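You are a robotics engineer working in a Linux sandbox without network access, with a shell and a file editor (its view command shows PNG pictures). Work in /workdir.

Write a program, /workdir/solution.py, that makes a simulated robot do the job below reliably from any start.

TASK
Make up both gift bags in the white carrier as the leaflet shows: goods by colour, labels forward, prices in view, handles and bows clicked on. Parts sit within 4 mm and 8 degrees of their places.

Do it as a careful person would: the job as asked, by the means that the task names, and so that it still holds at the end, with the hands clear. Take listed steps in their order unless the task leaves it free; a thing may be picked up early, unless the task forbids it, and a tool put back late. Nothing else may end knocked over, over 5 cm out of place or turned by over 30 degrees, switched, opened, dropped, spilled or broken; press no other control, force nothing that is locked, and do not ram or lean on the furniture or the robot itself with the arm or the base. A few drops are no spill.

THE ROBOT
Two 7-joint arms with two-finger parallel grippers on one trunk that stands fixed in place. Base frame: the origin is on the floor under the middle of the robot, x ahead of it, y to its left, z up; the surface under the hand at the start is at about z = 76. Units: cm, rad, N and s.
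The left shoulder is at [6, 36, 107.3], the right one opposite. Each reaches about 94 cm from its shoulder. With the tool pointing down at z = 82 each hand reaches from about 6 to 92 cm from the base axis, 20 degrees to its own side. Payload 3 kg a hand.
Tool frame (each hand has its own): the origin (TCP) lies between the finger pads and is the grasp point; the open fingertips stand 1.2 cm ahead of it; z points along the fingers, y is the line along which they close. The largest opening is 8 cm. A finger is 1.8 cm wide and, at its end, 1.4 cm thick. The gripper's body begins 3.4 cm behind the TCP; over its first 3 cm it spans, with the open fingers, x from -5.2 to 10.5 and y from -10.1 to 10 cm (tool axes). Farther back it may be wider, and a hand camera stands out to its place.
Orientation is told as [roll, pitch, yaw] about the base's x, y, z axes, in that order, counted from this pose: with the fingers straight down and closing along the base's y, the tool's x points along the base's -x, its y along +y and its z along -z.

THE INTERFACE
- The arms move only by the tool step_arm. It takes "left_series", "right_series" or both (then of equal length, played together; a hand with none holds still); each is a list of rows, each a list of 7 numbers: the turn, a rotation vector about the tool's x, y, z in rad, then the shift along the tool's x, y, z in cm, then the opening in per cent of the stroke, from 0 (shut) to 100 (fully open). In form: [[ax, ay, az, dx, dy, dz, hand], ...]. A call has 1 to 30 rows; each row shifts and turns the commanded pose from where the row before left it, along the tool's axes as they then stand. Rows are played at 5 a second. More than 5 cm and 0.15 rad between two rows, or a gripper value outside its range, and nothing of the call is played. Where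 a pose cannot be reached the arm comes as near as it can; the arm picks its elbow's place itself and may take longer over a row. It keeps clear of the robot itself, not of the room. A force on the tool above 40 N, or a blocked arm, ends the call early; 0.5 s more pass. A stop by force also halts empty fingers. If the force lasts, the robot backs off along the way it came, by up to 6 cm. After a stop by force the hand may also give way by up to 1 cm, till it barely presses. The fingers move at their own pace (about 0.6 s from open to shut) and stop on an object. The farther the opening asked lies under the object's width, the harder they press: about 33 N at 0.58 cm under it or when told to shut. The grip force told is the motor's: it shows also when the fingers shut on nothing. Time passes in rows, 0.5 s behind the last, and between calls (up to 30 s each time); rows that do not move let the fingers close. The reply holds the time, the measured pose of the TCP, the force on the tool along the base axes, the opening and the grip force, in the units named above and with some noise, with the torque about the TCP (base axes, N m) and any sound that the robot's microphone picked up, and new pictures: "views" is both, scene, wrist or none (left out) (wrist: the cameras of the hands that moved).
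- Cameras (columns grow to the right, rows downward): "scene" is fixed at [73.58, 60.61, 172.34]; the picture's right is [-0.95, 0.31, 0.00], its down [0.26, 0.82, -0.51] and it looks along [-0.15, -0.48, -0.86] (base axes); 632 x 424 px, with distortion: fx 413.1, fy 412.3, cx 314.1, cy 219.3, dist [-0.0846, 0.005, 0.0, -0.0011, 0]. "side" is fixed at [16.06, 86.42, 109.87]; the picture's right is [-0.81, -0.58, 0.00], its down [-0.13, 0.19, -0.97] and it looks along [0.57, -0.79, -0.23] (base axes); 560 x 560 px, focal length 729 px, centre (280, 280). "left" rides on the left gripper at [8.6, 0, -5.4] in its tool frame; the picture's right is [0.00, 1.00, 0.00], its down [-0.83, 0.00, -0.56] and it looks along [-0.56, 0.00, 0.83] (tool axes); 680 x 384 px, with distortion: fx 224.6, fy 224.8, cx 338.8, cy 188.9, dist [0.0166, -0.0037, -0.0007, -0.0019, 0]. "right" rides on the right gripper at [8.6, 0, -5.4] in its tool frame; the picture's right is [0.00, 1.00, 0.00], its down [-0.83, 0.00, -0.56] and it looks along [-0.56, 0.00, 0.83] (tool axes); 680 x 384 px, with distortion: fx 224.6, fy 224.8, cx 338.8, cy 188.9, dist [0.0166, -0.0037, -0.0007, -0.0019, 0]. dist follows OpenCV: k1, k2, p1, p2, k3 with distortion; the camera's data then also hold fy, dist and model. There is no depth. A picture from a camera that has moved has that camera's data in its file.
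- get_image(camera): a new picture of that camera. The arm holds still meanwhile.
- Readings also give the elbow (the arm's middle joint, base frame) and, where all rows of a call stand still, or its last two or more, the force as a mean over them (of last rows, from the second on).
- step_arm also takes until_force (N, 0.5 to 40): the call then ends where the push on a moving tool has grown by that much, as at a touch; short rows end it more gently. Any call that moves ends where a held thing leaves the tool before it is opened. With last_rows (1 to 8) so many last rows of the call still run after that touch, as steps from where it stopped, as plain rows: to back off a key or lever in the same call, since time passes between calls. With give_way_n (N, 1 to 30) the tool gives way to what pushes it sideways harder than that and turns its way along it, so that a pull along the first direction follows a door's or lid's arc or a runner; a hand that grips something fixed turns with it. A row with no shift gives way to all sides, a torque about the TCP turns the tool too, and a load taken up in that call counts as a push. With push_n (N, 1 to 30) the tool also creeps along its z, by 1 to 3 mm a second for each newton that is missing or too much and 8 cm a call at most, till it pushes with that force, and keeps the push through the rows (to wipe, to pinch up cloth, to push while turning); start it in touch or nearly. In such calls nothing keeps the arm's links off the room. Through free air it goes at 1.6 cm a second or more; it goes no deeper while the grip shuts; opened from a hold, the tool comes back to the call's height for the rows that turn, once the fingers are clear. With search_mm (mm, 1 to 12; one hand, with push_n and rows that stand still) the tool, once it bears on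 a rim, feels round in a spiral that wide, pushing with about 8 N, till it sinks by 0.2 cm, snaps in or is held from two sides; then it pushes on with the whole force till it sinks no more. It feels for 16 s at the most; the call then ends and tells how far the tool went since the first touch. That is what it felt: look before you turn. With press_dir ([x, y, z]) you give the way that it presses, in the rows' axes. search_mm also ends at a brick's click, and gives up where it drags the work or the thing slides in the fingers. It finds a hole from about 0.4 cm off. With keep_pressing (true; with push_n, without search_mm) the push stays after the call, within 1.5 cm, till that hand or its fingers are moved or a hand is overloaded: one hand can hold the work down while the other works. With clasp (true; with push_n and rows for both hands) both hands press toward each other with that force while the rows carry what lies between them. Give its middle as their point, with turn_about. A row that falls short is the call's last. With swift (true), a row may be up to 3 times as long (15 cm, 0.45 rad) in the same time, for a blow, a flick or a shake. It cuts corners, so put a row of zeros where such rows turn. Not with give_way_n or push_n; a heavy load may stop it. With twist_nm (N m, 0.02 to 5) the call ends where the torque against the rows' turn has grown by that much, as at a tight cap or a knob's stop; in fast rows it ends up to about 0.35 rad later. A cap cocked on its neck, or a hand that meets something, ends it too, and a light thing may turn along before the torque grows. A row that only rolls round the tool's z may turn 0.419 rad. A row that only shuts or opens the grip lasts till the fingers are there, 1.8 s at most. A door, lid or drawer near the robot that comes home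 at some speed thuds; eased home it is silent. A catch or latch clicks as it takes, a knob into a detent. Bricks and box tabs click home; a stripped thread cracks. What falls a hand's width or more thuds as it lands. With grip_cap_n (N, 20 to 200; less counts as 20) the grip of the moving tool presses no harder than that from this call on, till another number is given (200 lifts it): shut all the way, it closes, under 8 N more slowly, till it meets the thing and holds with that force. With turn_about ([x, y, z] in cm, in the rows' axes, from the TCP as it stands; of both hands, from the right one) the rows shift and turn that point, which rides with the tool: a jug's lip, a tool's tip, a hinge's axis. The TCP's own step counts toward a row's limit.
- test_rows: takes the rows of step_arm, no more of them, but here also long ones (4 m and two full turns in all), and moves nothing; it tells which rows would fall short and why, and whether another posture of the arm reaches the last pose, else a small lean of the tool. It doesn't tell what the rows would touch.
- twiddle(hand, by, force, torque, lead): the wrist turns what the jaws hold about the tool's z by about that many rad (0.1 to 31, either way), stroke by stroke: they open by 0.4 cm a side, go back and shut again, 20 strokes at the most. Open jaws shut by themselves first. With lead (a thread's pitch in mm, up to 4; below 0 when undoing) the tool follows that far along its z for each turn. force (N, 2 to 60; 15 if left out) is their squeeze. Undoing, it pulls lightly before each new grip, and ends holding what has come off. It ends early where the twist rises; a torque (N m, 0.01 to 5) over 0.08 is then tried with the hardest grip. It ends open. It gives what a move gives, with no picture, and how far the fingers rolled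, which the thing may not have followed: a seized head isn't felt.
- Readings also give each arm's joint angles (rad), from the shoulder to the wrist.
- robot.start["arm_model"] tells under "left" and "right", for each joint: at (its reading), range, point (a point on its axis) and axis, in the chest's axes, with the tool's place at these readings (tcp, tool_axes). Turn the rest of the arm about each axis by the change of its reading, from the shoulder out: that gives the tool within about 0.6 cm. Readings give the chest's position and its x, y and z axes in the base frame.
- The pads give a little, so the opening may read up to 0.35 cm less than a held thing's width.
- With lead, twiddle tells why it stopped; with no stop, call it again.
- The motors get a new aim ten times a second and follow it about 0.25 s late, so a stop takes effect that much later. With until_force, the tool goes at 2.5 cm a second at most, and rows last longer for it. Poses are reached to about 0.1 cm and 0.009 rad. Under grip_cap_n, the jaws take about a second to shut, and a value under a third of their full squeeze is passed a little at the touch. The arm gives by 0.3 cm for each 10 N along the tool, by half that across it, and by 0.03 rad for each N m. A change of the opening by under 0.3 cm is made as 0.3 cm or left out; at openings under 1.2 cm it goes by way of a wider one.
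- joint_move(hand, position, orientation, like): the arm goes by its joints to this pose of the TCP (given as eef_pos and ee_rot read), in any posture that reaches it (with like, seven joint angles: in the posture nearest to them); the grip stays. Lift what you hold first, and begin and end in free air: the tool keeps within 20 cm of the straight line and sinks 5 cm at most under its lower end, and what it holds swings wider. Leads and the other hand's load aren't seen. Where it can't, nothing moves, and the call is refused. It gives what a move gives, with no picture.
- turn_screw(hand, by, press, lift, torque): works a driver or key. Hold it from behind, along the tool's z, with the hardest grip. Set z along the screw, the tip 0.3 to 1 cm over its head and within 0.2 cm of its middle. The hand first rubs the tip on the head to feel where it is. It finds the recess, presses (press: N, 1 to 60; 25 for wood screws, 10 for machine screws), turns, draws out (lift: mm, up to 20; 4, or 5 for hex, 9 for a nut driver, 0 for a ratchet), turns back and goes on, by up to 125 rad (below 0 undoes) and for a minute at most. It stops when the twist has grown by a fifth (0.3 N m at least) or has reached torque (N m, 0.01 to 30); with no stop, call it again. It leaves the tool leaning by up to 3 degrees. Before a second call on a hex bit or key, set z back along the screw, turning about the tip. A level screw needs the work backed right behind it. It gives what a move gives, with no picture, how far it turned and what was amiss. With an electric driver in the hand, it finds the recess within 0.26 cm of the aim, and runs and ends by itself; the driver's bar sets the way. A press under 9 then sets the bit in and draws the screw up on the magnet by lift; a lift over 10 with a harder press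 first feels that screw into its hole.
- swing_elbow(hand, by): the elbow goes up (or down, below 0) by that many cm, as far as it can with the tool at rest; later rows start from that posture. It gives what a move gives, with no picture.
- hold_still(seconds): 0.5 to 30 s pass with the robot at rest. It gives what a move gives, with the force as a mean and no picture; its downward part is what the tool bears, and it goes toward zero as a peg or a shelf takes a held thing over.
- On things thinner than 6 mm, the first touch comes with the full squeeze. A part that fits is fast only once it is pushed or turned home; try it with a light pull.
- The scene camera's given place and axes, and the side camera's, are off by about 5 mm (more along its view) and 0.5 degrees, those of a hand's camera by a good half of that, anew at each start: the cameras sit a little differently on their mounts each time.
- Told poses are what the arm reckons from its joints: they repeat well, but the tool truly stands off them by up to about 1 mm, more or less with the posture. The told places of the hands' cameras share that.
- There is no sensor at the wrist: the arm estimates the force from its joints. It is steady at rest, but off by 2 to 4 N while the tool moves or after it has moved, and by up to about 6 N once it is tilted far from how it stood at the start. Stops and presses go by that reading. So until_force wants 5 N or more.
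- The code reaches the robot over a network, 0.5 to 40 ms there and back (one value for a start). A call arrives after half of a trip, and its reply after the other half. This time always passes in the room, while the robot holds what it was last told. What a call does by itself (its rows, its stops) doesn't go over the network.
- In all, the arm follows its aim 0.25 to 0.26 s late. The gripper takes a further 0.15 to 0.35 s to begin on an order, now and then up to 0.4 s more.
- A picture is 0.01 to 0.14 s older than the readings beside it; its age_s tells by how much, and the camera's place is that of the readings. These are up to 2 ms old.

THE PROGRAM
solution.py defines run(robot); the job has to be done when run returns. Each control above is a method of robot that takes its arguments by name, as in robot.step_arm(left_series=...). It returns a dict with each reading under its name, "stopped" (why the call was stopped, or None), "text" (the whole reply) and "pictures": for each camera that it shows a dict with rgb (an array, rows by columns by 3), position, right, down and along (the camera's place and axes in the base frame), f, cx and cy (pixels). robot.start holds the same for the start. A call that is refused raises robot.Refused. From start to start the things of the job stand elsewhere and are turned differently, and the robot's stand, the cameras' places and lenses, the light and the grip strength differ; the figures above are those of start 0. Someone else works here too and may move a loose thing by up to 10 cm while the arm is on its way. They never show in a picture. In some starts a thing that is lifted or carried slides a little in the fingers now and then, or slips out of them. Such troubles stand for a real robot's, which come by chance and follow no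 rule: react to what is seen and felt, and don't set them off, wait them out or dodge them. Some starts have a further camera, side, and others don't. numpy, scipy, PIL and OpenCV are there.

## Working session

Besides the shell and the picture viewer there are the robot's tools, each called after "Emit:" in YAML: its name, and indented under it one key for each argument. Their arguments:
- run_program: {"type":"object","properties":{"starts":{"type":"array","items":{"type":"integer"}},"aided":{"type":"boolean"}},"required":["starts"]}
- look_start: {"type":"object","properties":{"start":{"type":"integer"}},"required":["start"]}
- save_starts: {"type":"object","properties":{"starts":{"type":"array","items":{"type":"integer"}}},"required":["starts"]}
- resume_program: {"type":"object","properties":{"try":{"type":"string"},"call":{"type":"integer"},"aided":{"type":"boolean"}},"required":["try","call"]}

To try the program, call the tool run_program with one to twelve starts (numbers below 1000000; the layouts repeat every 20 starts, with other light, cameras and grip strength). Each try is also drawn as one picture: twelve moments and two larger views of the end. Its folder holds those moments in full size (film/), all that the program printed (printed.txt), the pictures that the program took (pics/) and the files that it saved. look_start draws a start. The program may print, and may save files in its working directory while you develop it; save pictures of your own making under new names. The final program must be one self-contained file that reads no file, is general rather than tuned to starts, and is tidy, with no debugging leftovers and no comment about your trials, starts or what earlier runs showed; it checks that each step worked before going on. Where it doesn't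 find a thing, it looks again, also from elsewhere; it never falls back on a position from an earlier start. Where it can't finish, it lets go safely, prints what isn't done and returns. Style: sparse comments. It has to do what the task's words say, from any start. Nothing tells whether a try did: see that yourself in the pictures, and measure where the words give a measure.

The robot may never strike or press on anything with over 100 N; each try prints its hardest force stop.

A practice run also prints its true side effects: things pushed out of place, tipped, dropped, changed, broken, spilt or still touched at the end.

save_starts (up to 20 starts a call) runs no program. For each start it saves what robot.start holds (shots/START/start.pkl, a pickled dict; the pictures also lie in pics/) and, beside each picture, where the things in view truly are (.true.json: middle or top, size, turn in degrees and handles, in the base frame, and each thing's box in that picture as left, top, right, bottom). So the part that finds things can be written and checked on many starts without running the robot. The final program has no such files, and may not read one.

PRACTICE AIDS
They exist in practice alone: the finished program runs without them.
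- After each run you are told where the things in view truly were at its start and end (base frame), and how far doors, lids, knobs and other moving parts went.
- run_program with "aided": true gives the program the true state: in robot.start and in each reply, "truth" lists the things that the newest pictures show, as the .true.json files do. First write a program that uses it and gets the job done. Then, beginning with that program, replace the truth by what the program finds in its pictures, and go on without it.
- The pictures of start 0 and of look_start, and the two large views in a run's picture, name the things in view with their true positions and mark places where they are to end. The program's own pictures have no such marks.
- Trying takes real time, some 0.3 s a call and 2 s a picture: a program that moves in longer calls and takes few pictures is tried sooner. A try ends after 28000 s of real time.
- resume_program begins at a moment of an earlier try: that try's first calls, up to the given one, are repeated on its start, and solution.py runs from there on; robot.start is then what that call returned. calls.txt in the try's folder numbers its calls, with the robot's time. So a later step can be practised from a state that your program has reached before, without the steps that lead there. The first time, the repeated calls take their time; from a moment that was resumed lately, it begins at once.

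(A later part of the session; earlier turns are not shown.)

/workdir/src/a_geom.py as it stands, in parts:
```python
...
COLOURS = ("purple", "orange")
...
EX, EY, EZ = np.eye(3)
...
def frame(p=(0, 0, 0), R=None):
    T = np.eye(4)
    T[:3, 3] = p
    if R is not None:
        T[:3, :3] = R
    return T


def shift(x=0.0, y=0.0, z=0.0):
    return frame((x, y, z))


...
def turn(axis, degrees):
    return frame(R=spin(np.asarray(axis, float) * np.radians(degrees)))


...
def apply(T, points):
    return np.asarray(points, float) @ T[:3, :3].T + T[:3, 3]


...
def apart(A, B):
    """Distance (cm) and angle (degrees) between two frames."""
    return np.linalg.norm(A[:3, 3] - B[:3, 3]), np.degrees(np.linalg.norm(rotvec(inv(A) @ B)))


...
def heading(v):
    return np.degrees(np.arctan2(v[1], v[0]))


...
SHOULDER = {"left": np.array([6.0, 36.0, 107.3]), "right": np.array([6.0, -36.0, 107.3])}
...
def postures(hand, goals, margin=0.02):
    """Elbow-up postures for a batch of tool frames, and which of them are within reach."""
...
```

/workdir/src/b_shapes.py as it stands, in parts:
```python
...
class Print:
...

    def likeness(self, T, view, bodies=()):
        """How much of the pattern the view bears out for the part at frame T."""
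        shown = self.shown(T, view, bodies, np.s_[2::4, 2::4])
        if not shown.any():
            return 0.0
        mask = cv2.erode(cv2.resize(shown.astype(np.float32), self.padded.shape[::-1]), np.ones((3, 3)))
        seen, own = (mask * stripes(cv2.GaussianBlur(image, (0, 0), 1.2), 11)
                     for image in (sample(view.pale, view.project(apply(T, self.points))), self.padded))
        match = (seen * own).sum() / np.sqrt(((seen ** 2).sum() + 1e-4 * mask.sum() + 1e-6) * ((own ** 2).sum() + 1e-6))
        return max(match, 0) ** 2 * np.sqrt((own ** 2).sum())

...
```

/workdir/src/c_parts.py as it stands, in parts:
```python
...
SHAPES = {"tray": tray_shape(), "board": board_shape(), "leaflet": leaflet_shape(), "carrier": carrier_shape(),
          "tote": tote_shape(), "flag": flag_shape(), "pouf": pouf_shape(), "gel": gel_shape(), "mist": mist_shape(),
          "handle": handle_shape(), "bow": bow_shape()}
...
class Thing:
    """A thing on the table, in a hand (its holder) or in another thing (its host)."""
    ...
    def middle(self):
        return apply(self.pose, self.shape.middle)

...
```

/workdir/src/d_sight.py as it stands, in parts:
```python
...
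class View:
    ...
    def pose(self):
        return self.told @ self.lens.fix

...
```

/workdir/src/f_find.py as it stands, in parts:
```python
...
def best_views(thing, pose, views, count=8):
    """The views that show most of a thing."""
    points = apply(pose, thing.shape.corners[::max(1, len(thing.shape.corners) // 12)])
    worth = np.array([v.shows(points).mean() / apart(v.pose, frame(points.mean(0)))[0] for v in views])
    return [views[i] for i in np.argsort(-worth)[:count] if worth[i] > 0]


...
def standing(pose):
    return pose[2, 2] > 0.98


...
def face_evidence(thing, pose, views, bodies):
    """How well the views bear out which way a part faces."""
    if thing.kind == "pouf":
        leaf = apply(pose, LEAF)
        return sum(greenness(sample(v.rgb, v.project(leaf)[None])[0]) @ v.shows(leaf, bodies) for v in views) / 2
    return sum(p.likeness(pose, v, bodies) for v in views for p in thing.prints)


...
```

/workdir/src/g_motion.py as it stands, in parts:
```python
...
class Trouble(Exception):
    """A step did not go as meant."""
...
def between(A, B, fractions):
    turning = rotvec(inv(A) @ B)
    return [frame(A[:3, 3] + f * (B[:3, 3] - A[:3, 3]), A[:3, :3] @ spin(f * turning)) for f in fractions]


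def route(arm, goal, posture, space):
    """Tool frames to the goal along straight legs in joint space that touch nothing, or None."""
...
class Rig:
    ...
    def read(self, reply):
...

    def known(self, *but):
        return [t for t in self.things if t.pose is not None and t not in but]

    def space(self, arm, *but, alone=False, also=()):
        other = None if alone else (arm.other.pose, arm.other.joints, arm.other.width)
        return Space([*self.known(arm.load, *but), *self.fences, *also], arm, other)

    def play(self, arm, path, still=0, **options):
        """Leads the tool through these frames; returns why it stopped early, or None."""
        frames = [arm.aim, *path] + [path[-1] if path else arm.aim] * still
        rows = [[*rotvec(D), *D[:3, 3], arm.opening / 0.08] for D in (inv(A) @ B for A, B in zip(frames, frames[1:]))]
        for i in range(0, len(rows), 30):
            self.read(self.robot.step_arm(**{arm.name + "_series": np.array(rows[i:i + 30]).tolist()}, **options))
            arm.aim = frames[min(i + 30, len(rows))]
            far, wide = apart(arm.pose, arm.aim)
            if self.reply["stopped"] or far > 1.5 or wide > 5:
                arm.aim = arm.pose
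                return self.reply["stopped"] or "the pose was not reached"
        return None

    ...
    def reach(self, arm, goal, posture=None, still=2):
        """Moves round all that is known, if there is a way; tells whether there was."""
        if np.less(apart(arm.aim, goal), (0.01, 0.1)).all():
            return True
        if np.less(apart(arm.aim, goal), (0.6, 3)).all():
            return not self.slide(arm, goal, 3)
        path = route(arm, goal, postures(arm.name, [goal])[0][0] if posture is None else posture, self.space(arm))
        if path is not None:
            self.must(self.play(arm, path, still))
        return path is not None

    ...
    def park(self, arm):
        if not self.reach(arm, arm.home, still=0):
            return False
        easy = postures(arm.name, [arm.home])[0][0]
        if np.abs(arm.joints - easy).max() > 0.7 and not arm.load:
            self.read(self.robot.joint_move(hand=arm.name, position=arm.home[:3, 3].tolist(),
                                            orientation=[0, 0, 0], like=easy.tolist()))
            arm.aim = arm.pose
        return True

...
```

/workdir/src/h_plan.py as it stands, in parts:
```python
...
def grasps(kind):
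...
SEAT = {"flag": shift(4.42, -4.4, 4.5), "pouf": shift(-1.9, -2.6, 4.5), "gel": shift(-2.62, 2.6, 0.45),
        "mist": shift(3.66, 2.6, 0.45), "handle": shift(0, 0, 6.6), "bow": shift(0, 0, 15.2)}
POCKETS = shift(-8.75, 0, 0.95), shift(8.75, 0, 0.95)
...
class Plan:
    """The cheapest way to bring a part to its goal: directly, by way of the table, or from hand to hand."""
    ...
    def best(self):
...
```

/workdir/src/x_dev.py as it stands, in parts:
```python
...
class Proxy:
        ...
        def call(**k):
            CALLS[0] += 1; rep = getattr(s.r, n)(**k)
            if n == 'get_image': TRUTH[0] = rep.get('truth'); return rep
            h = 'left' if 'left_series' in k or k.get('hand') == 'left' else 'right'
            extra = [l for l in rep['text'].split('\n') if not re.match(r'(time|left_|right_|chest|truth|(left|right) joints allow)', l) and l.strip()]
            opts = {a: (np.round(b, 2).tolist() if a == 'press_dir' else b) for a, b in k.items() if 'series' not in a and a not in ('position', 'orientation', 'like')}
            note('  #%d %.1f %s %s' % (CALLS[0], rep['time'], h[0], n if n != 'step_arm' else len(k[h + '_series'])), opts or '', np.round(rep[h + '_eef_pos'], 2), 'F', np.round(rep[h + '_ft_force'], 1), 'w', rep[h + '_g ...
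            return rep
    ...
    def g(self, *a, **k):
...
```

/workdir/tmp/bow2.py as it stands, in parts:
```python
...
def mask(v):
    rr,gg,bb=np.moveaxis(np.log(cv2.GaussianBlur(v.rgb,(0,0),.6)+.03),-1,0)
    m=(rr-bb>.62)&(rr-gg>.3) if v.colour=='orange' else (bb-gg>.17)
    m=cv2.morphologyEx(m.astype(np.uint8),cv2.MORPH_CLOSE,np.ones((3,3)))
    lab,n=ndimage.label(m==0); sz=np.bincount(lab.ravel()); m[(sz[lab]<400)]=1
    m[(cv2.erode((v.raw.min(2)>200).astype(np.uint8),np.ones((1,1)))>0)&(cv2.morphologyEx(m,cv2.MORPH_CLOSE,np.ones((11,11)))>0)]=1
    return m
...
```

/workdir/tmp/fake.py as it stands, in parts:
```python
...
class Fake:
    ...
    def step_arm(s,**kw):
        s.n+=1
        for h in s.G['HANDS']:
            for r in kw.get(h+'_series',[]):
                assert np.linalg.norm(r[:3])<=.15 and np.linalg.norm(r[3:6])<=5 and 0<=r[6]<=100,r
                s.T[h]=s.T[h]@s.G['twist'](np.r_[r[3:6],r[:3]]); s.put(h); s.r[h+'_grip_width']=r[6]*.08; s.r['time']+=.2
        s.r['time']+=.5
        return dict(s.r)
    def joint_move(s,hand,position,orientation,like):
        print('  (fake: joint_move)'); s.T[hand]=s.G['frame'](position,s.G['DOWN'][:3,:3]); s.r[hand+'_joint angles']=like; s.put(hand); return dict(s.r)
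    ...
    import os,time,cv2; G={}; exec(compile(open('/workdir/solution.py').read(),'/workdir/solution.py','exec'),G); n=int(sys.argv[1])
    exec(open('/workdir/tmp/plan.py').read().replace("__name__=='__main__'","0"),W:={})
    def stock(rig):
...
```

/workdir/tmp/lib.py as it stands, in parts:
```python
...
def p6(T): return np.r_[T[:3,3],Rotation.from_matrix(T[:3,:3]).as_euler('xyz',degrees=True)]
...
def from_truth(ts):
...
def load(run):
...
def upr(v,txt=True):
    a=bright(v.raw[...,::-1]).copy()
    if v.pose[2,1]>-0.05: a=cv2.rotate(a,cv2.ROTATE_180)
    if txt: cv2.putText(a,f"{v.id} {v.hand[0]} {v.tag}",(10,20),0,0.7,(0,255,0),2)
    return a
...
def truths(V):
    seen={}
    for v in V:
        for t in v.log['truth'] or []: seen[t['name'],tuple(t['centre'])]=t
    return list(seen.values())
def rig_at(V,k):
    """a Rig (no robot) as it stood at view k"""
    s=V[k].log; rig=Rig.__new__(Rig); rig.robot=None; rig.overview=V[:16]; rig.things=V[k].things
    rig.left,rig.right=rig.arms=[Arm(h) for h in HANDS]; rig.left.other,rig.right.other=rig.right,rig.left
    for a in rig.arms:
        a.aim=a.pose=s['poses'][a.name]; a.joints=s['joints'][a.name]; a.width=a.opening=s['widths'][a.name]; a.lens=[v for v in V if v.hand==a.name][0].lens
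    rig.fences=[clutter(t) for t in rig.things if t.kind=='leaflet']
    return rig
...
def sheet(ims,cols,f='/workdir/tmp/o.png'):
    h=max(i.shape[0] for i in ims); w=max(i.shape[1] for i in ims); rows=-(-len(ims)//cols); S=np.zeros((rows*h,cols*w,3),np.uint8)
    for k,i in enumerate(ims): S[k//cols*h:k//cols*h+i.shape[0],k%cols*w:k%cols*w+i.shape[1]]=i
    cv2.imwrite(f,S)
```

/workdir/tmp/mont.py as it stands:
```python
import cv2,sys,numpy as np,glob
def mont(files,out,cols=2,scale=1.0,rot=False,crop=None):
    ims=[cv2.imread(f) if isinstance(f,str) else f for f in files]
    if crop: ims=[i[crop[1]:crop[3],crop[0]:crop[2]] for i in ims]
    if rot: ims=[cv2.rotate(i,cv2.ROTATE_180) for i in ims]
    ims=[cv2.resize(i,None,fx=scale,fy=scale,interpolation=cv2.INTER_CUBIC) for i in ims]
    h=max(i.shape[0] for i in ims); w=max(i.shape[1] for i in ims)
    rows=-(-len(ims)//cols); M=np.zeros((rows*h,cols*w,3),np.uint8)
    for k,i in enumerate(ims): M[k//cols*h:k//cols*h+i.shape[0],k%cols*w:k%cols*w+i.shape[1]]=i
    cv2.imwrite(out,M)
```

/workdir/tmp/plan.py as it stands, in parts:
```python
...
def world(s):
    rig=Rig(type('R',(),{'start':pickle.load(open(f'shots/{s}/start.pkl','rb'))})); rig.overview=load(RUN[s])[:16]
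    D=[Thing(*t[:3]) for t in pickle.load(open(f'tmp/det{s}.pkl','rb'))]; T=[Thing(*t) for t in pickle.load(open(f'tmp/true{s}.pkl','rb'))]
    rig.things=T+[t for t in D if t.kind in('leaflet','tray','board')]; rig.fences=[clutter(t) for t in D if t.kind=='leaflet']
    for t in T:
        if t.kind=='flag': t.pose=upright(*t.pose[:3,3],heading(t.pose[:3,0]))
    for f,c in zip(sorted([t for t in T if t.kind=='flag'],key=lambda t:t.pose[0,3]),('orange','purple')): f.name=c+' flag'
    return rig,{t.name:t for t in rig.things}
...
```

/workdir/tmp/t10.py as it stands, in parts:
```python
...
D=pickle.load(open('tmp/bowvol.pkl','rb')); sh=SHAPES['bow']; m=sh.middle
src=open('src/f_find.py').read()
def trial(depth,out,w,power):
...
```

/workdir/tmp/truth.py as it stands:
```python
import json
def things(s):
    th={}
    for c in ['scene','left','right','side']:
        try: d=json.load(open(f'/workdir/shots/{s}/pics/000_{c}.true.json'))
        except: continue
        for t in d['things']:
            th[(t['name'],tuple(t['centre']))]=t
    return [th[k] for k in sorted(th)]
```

```bash
cd /workdir && export OMP_NUM_THREADS=1 OPENBLAS_NUM_THREADS=1; cat > tmp/map.py <<'E'
import sys; A=sys.argv[1:]; __name__='x'
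exec(open('tmp/plan.py').read())
def tmap(rig,text,S=8,x0=48,x1=100,y0=-48,y1=14):
    im=np.full(((x1-x0)*S,(y1-y0)*S,3),255,np.uint8); px=lambda P:np.c_[(y1-P[:,1])*S,(x1-P[:,0])*S].astype(np.int32)
    for t in rig.fences+sorted(rig.known(),key=lambda t:(t.kind=='bow',t.middle[2])):
        col={'purple':(200,80,150),'orange':(0,140,255),None:(150,150,150) if t.kind!='clutter' else (225,225,225)}[t.colour]
        for s in t.shape.solids:
            h=cv2.convexHull(px(apply(t.pose,s.corners)))
            if t.kind in('bow','clutter','mist'): cv2.fillConvexPoly(im,h,col)
            else: cv2.polylines(im,[h],True,col,1)
    cv2.circle(im,tuple(px(SHOULDER['right'][None])[0]),int(80.5*S),(0,0,255),1)
    cv2.putText(im,text,(5,20),0,.7,(0,0,0),2); return im
if __name__=='x':
  ims=[]
  for s in map(int,A):
    rig,by=world(s)
    for k in ('tote','flag','pouf','gel','mist'):
        for c in COLOURS:
            p=by[c+' '+k]
            if standing(p.pose): p.pose=by['carrier'].pose@POCKETS[COLOURS.index(c)] if k=='tote' else by[c+' tote'].pose@SEAT[k]
    ims.append(cv2.resize(tmap(rig,str(s)),None,fx=.6,fy=.6,interpolation=cv2.INTER_AREA))
  sheet(ims,5)
E
python tmp/map.py $(seq 0 19)
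```

```text
(no output)
```

View /workdir/tmp/o.png

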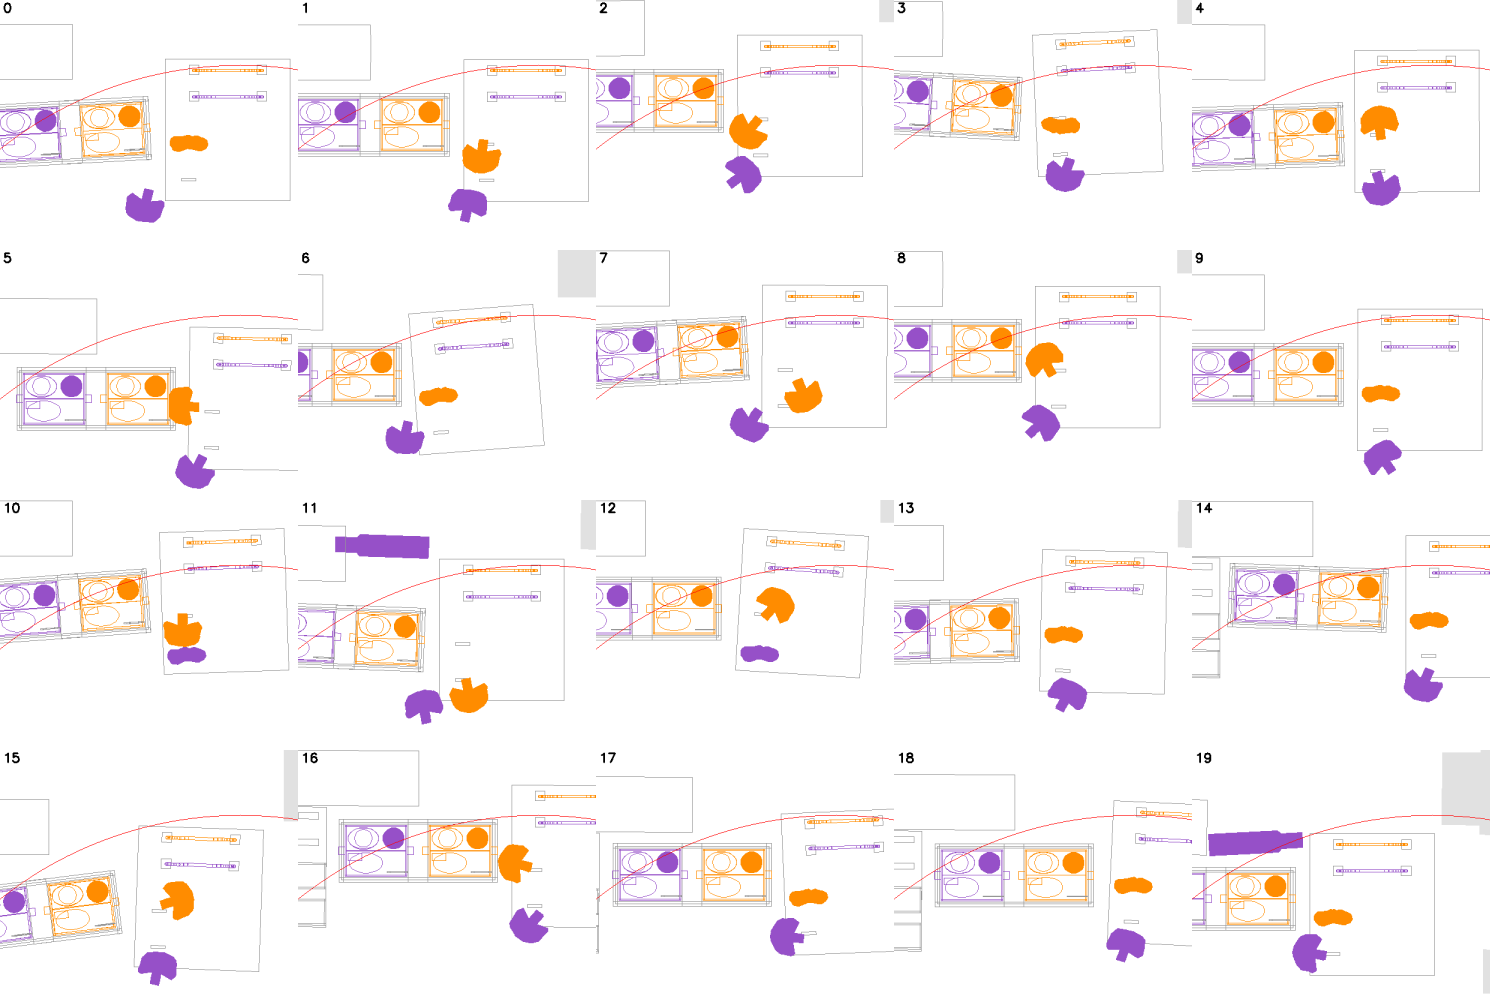

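```bash
cd /workdir && export OMP_NUM_THREADS=1 OPENBLAS_NUM_THREADS=1; (python tmp/why.py bow 1 2 4 5 > tmp/w1.txt 2>&1 &  python tmp/why.py bow 6 7 19 16 > tmp/w2.txt 2>&1; wait); cat tmp/w1.txt tmp/w2.txt | cut -c1-170
```

```text
1 orange bow [ 70.76 -24.68  79.42 102.02   5.13 -97.02] now [0 1] last [ 4 13]
4 orange bow [ 71.03 -25.39  79.73 105.23   5.48  98.73] now [0 0] last [ 5 15]
   right #157 w7.0 tips -0.12(board) palm 0.83(board) arm 0.2 z [-0.08 -0.11 -0.99]
   right #147 w7.0 tips -0.13(board) palm 0.33(board) arm 0.1 z [-0.08 -0.11 -0.99]
5 orange bow [ 67.23 -27.14  77.39  59.13  -4.18 176.77] now [0 0] last [ 5 17]
   left #16 w3.8 tips -0.97(orange tote) palm -3.29(orange tote) arm -0.8 z [ 0.42 -0.77 -0.48]
   left #17 w3.8 tips -0.97(orange tote) palm -3.29(orange tote) arm -0.8 z [ 0.42 -0.77 -0.48]
   right #82 w1.8 tips 0.08(board) palm -0.05(board) arm 2.9 z [-0.06  0.22 -0.97]
   right #64 w1.8 tips -0.32(board) palm -0.19(board) arm 2.8 z [-0.06  0.22 -0.97]
6 purple bow [  64.22   -8.94   77.26   84.16   -6.88 -101.04] now [2 2] last [17  4]
7 orange bow [ 72.9  -27.93  78.69  85.11  19.13 -68.74] now [ 0 41] last [2 9]
19 purple bow [ 57.14 -13.73  79.45 111.87   4.77 172.43] now [0 0] last [19  6]
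   left #122 w5.3 tips 0.08(board) palm 2.48(orange tote) arm 13.7 z [ 0.05 -0.21 -0.98]
   left #123 w5.3 tips 0.08(board) palm 0.40(orange bow) arm 13.7 z [ 0.05 -0.21 -0.98]
   right #122 w5.3 tips 0.08(board) palm 2.48(orange tote) arm 15.9 z [ 0.05 -0.21 -0.98]
   right #123 w5.3 tips 0.08(board) palm 0.40(orange bow) arm 15.9 z [ 0.05 -0.21 -0.98]
```

```bash
cd /workdir && export OMP_NUM_THREADS=1 OPENBLAS_NUM_THREADS=1; cat > tmp/t1.py <<'E'
exec(open('tmp/lib.py').read())
B=SHAPES['bow']; ims=[]
lob=np.vstack([s.corners for s in B.solids[3:-1]])
for a,b in ((0,2),(1,2),(0,1)):
    im=np.full((440,440,3),255,np.uint8); px=lambda P:np.c_[220+P[:,a]*40,(400 if b==2 else 220)-P[:,b]*40].astype(np.int32)
    for s in B.solids: cv2.polylines(im,[cv2.convexHull(px(s.corners))],True,(200,80,150),1)
    cv2.polylines(im,[cv2.convexHull(px(lob))],True,(0,0,255),1)
    for i in range(-5,6):
        for j in range(-5,10):
            P=np.zeros((1,3)); P[0,a]=i; P[0,b]=j; cv2.circle(im,tuple(px(P)[0]),2 if i and j else 3,(0,150,0),-1)
    ims.append(im)
sheet(ims,3); print(B.low,B.high,len(B.solids),len(grasps('bow')))
import collections; print(collections.Counter(g.width for g in grasps('bow')))
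import json
for t in json.load(open(glob.glob('shots/0/pics/*scene.true.json')[0]))['things'] if 0 else []: pass
V=load('runs/017_start40'); print([t for t in V[103].log['truth'] if 'bow' in t['name']])
E
python tmp/t1.py
```

```text
[-3.98 -1.74  0.  ] [3.98 1.9  7.  ] 13 339
Counter({5.3: 117, 1.8: 92, 7.0: 84, 3.8: 26, 3.0: 20})
[{'name': 'purple clip bow', 'centre': [56.9, -16.1, 77.3], 'size': [7.9, 3.5, 7.0], 'yaw': -105.0, 'tilt': 80, 'foot_top_z': [74.9, 79.6]}, {'name': 'orange clip bow', 'centre': [70.0, -25.3, 80.9], 'size': [7.9, 3.5, 7.0], 'yaw': -90.0, 'tilt': 0, 'foot_top_z': [77.4, 84.4]}]
```

View /workdir/tmp/o.png

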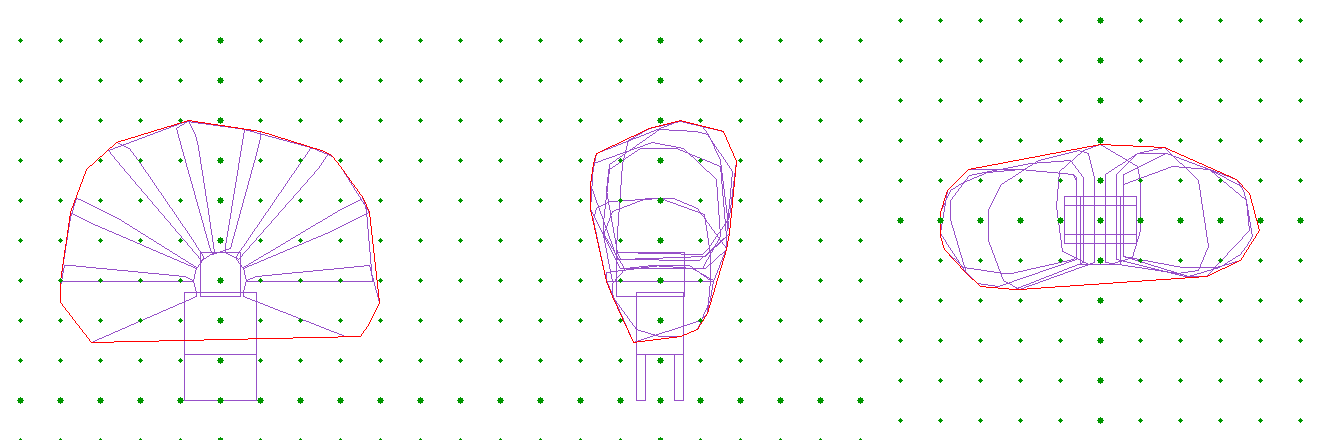

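```bash
cd /workdir && export OMP_NUM_THREADS=1 OPENBLAS_NUM_THREADS=1
grep -n "GEL INSTALL" -A14 runs/017_start52/trace.txt | cut -c1-220 | head -30; cat > tmp/t1.py <<'E'
exec(open('tmp/lib.py').read())
V=load('runs/017_start52'); rig=rig_at(V,len(V)-1); by={t.name:t for t in rig.things}
p=by['purple gel']; P=Plan(rig,p,by['purple tote'].pose@SEAT['gel']); st=P.best(); print(st.arm.name,st.action,st.cost,p6(st.grasp.frame))
for d in (0,6):
    q,ok=postures(st.arm.name,[p.pose@st.grasp.frame@shift(0,0,-d)]); print(q,ok)
E
python tmp/t1.py
```

```text
262:PURPLE GEL INSTALL
263-checkpoint 185
264- purple gel fetch right seat c3.2 w3.6 [0.00 0.00 15.40|180.0 -45.0 120.0]
265-  #186 393.1 l 15  [ 39.84  44.01 111.84] F [ 0.4 -0.6  2. ] w 5.45 
266-Traceback (most recent call last):
267-  File "solution.py", line 2023, in run
268-    _run(Proxy(robot))
269-    ~~~~^^^^^^^^^^^^^^
270-  File "solution.py", line 1910, in run
271-    work(job)
272-    ~~~~^^^^^
273-  File "solution.py", line 1922, in work
274-    if not job.install(part, host, seat):
275-           ~~~~~~~~~~~^^^^^^^^^^^^^^^^^^
276-  File "solution.py", line 1993, in g
right seat 3.096020054026842 [  0.    0.   15.4 180.  -45.  120. ]
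[[-1.06  0.6   0.91  2.37 -0.42 -0.21 -3.54]] [ True]
[[-0.32  0.11  0.29  2.33  1.58  0.29 -3.63]] [False]
```

```bash
cd /workdir && export OMP_NUM_THREADS=1 OPENBLAS_NUM_THREADS=1; cp -r src tmp/src_ctx5; python - <<'E'
import re
def sub(f,a,b,n=1):
    s=open(f).read(); assert s.count(a)>=1,(f,a); open(f,'w').write(s.replace(a,b) if n==0 else s.replace(a,b,n))
# motion
sub('src/g_motion.py','''        frames = [arm.aim, *path] + [path[-1] if path else arm.aim] * still
''','''        frames = [arm.aim]
        for T in path:
            count = int(np.divide(apart(frames[-1], T), (4.8, 8.3)).max()) + 1
            frames += between(frames[-1], T, np.arange(1, count + 1) / count)
        frames += frames[-1:] * still
''')
sub('src/g_motion.py','''            self.read(self.robot.step_arm(**{arm.name + "_series": np.array(rows[i:i + 30]).tolist()}, **options))
''','''            self.call("step_arm", **{arm.name + "_series": np.array(rows[i:i + 30]).tolist()}, **options)
''')
sub('src/g_motion.py','''            self.read(self.robot.joint_move(hand=arm.name, position=arm.home[:3, 3].tolist(),
                                            orientation=[0, 0, 0], like=easy.tolist()))
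''','''            self.call("joint_move", hand=arm.name, position=arm.home[:3, 3].tolist(), orientation=[0, 0, 0], like=easy.tolist())
''')
sub('src/g_motion.py','''    def known(self, *but):''','''    def call(self, control, **arguments):
        try:
            self.read(getattr(self.robot, control)(**arguments))
        except self.robot.Refused as refusal:
            raise Trouble(f"the robot refused a move: {refusal}") from None

    def known(self, *but):''')
sub('src/g_motion.py','''        path = route(arm, goal, postures(arm.name, [goal])[0][0] if posture is None else posture, self.space(arm))
''','''        if posture is None:
            posture = next((q[0] for q, ok in (postures(arm.name, [goal], m) for m in (0.08, 0.02)) if ok[0]), None)
        path = None if posture is None else route(arm, goal, posture, self.space(arm))
''')
# prints
sub('src/b_shapes.py','''        match = (seen * own).sum() / np.sqrt(((seen ** 2).sum() + 1e-4 * mask.sum() + 1e-6) * ((own ** 2).sum() + 1e-6))
''','''        match = max((np.roll(seen, rows, 0) * own).sum() for rows in range(-slack, slack + 1))
        match /= np.sqrt(((seen ** 2).sum() + 1e-4 * mask.sum() + 1e-6) * ((own ** 2).sum() + 1e-6))
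''')
sub('src/b_shapes.py','''    def likeness(self, T, view, bodies=()):
        """How much of the pattern the view bears out for the part at frame T."""''','''    def likeness(self, T, view, bodies=(), slack=0):
        """How much of the pattern the view bears out for the part at frame T, give or take so many rows."""''')
sub('src/f_find.py','''    return sum(p.likeness(pose, v, bodies) for v in views for p in thing.prints)''','''    return sum(p.likeness(pose, v, bodies, 4) for v in views for p in thing.prints)''')
E
cat tmp/det.py tmp/sum.sh; python tmp/t1.py; cat > tmp/t2.py <<'E'
exec(open('tmp/lib.py').read())
# evidence for bottles from surveys: true peak vs best false peak, slack 0/4
for r in sys.argv[1:]:
    V=load(r); k=min(16,len(V)-1); T=V[k].things; tr={t.name:t for t in from_truth(truths(V[:16]))}; out=[]
    for p in T:
        if p.kind not in('gel','mist') or p.name not in tr or not standing(p.pose): continue
        vs=best_views(p,p.pose,V[:16],6); bodies=[(t.shape,t.pose) for t in T if t.colour and t is not p]
        P=p.pose@turn(EZ,heading(tr[p.name].pose[:3,0])-heading(p.pose[:3,0])); A=np.arange(-180,180,6); s=''
        for sl in (0,4):
            ev=np.array([sum(q.likeness(P@turn(EZ,a),v,bodies,sl) for v in vs for q in p.prints) for a in A])
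            s+=' %.1f@%d/%.1f'%(ev[abs(A)<=18].max(),A[abs(A)<=18][ev[abs(A)<=18].argmax()],ev[abs(A)>30].max())
        out.append(p.name[0]+p.kind[0]+s)
    print(r[-2:],' | '.join(out),flush=True)
E
python tmp/t2.py runs/017_start40 runs/017_start43 > tmp/w1.txt & python tmp/t2.py runs/017_start48 runs/017_start52; wait; cat tmp/w1.txt
```

```text
exec(open('tmp/lib.py').read())
RUN={int(r.split('start')[1])%20:r for r in glob.glob('runs/00[789]*')}
_ft,_fp=find_tinted,find_printed; LAST=[0]
def find_tinted(*a): b=_ft(*a); LAST[0]=b.score if b else -1; return b
def find_printed(*a): b=_fp(*a); LAST[0]=b.score if b else -1; return b
def one(s):
    V=load(RUN[s])[:16]; T=[Thing(*t) for t in pickle.load(open(f'tmp/true{s}.pkl','rb'))]; txt=[]; known=[]; t00=time.time()
    for th in [Thing(k) for k in ('leaflet','carrier','flag','flag')]+[Thing(k,c) for k in ('tote','gel','pouf','mist','handle','bow') for c in COLOURS]:
        if not find(th,V,known): txt.append('!!%s missing s%.2f'%(th.name,LAST[0])); continue
        known.append(th); c=[t for t in T if t.name==th.name] or [Thing('leaflet',None,upright(83.4+OFFS[s][0],20+OFFS[s][1],76,-90))]
        t=min(c,key=lambda t:np.linalg.norm(t.middle-th.middle)); d=np.linalg.norm(t.middle-th.middle); a=apart(t.pose,th.pose)[1]
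        txt.append('%s%s %.2f/%.0f s%.2f%s'%('!!' if d>.4 or a>6 and th.faced else '',th.name[:1]+'.'+th.kind[:4],d,a,LAST[0],'' if th.faced else ' unfaced'))
    for k,h,sl in (('tray','flag',FLAG_SLOTS),('board','handle',HANDLE_SLOTS)):
        st=find_stand(k,[t for t in known if t.kind==h],sl,V,known)
        if st.pose is None: txt.append('!!'+k)
        else: known.append(st)
    if colours_shown(known[0],V)!=COLOURS: txt.append('!!colours')
    pickle.dump([(t.kind,t.colour,t.pose,t.faced) for t in known],open(f'tmp/det{s}.pkl','wb'))
    print(s,'%.0fs'%(time.time()-t00),'|',' | '.join(txt),flush=True)
for r in sys.argv[1:]: one(int(r))
cat tmp/o1.txt tmp/o2.txt | python -c "
import sys
for l in sys.stdin:
    p=l.strip().split(' | '); print(' '.join(p[0].split()[:2]),' | '.join(x for x in p if '!!' in x)[:400])"
right seat 3.096020054026842 [  0.    0.   15.4 180.  -45.  120. ]
[[-1.06  0.6   0.91  2.37 -0.42 -0.21 -3.54]] [ True]
[[-0.32  0.11  0.29  2.33  1.58  0.29 -3.63]] [False]
48 pg 8.6@0/0.5 8.6@0/1.1 | og 2.6@0/0.4 3.8@0/0.9 | pm 7.4@6/6.3 9.8@6/7.3 | om 10.5@0/6.3 17.0@0/8.8
52 pg 8.7@0/0.4 9.4@0/1.3 | og 4.0@-6/0.5 4.8@-6/0.9 | pm 14.2@0/8.8 16.5@0/10.4 | om 4.2@6/3.2 10.9@-6/8.5
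40 pg 5.5@0/1.0 6.8@0/1.2 | og 14.6@0/0.8 15.1@0/2.8 | pm 0.5@6/0.2 0.7@0/0.3 | om 7.4@0/3.4 10.7@0/5.3
43 pg 2.5@0/0.5 3.5@0/0.9 | og 0.9@-12/0.4 1.4@0/0.6 | pm 5.8@-6/3.5 7.0@0/4.6 | om 11.7@0/6.2 18.5@0/8.1
```

```bash
cd /workdir && export OMP_NUM_THREADS=1 OPENBLAS_NUM_THREADS=1; ls runs | grep -E "00[789]" | tr '\n' ' '; cat > tmp/t1.py <<'E'
exec(open('tmp/lib.py').read())
RUN={int(r.split('start')[1])%20:r for r in glob.glob('runs/00[789]*')}
ims=[]
for s in (11,19):
    V=load(RUN[s])[:16]; p=[Thing(*t) for t in pickle.load(open(f'tmp/true{s}.pkl','rb')) if t[:2]==('mist','purple')][0]; print(p6(p.pose),p.middle)
    for v in best_views(p,p.pose,V,2): ims.append(upr(v))
sheet(ims,2)
E
python tmp/t1.py
```

```text
007_start0 008_start22 008_start23 008_start27 008_start29 008_start31 008_start34 008_start35 008_start36 008_start38 008_start39 009_start21 009_start24 009_start25 009_start26 009_start28 009_start30 009_start32 009_start33 009_start37 [ 90.06 -13.19  78.3   90.     0.   178.  ] [90.4 -3.5 78.3]
[80.19 10.39 78.3  90.    0.    3.  ] [80.7  0.7 78.3]
```

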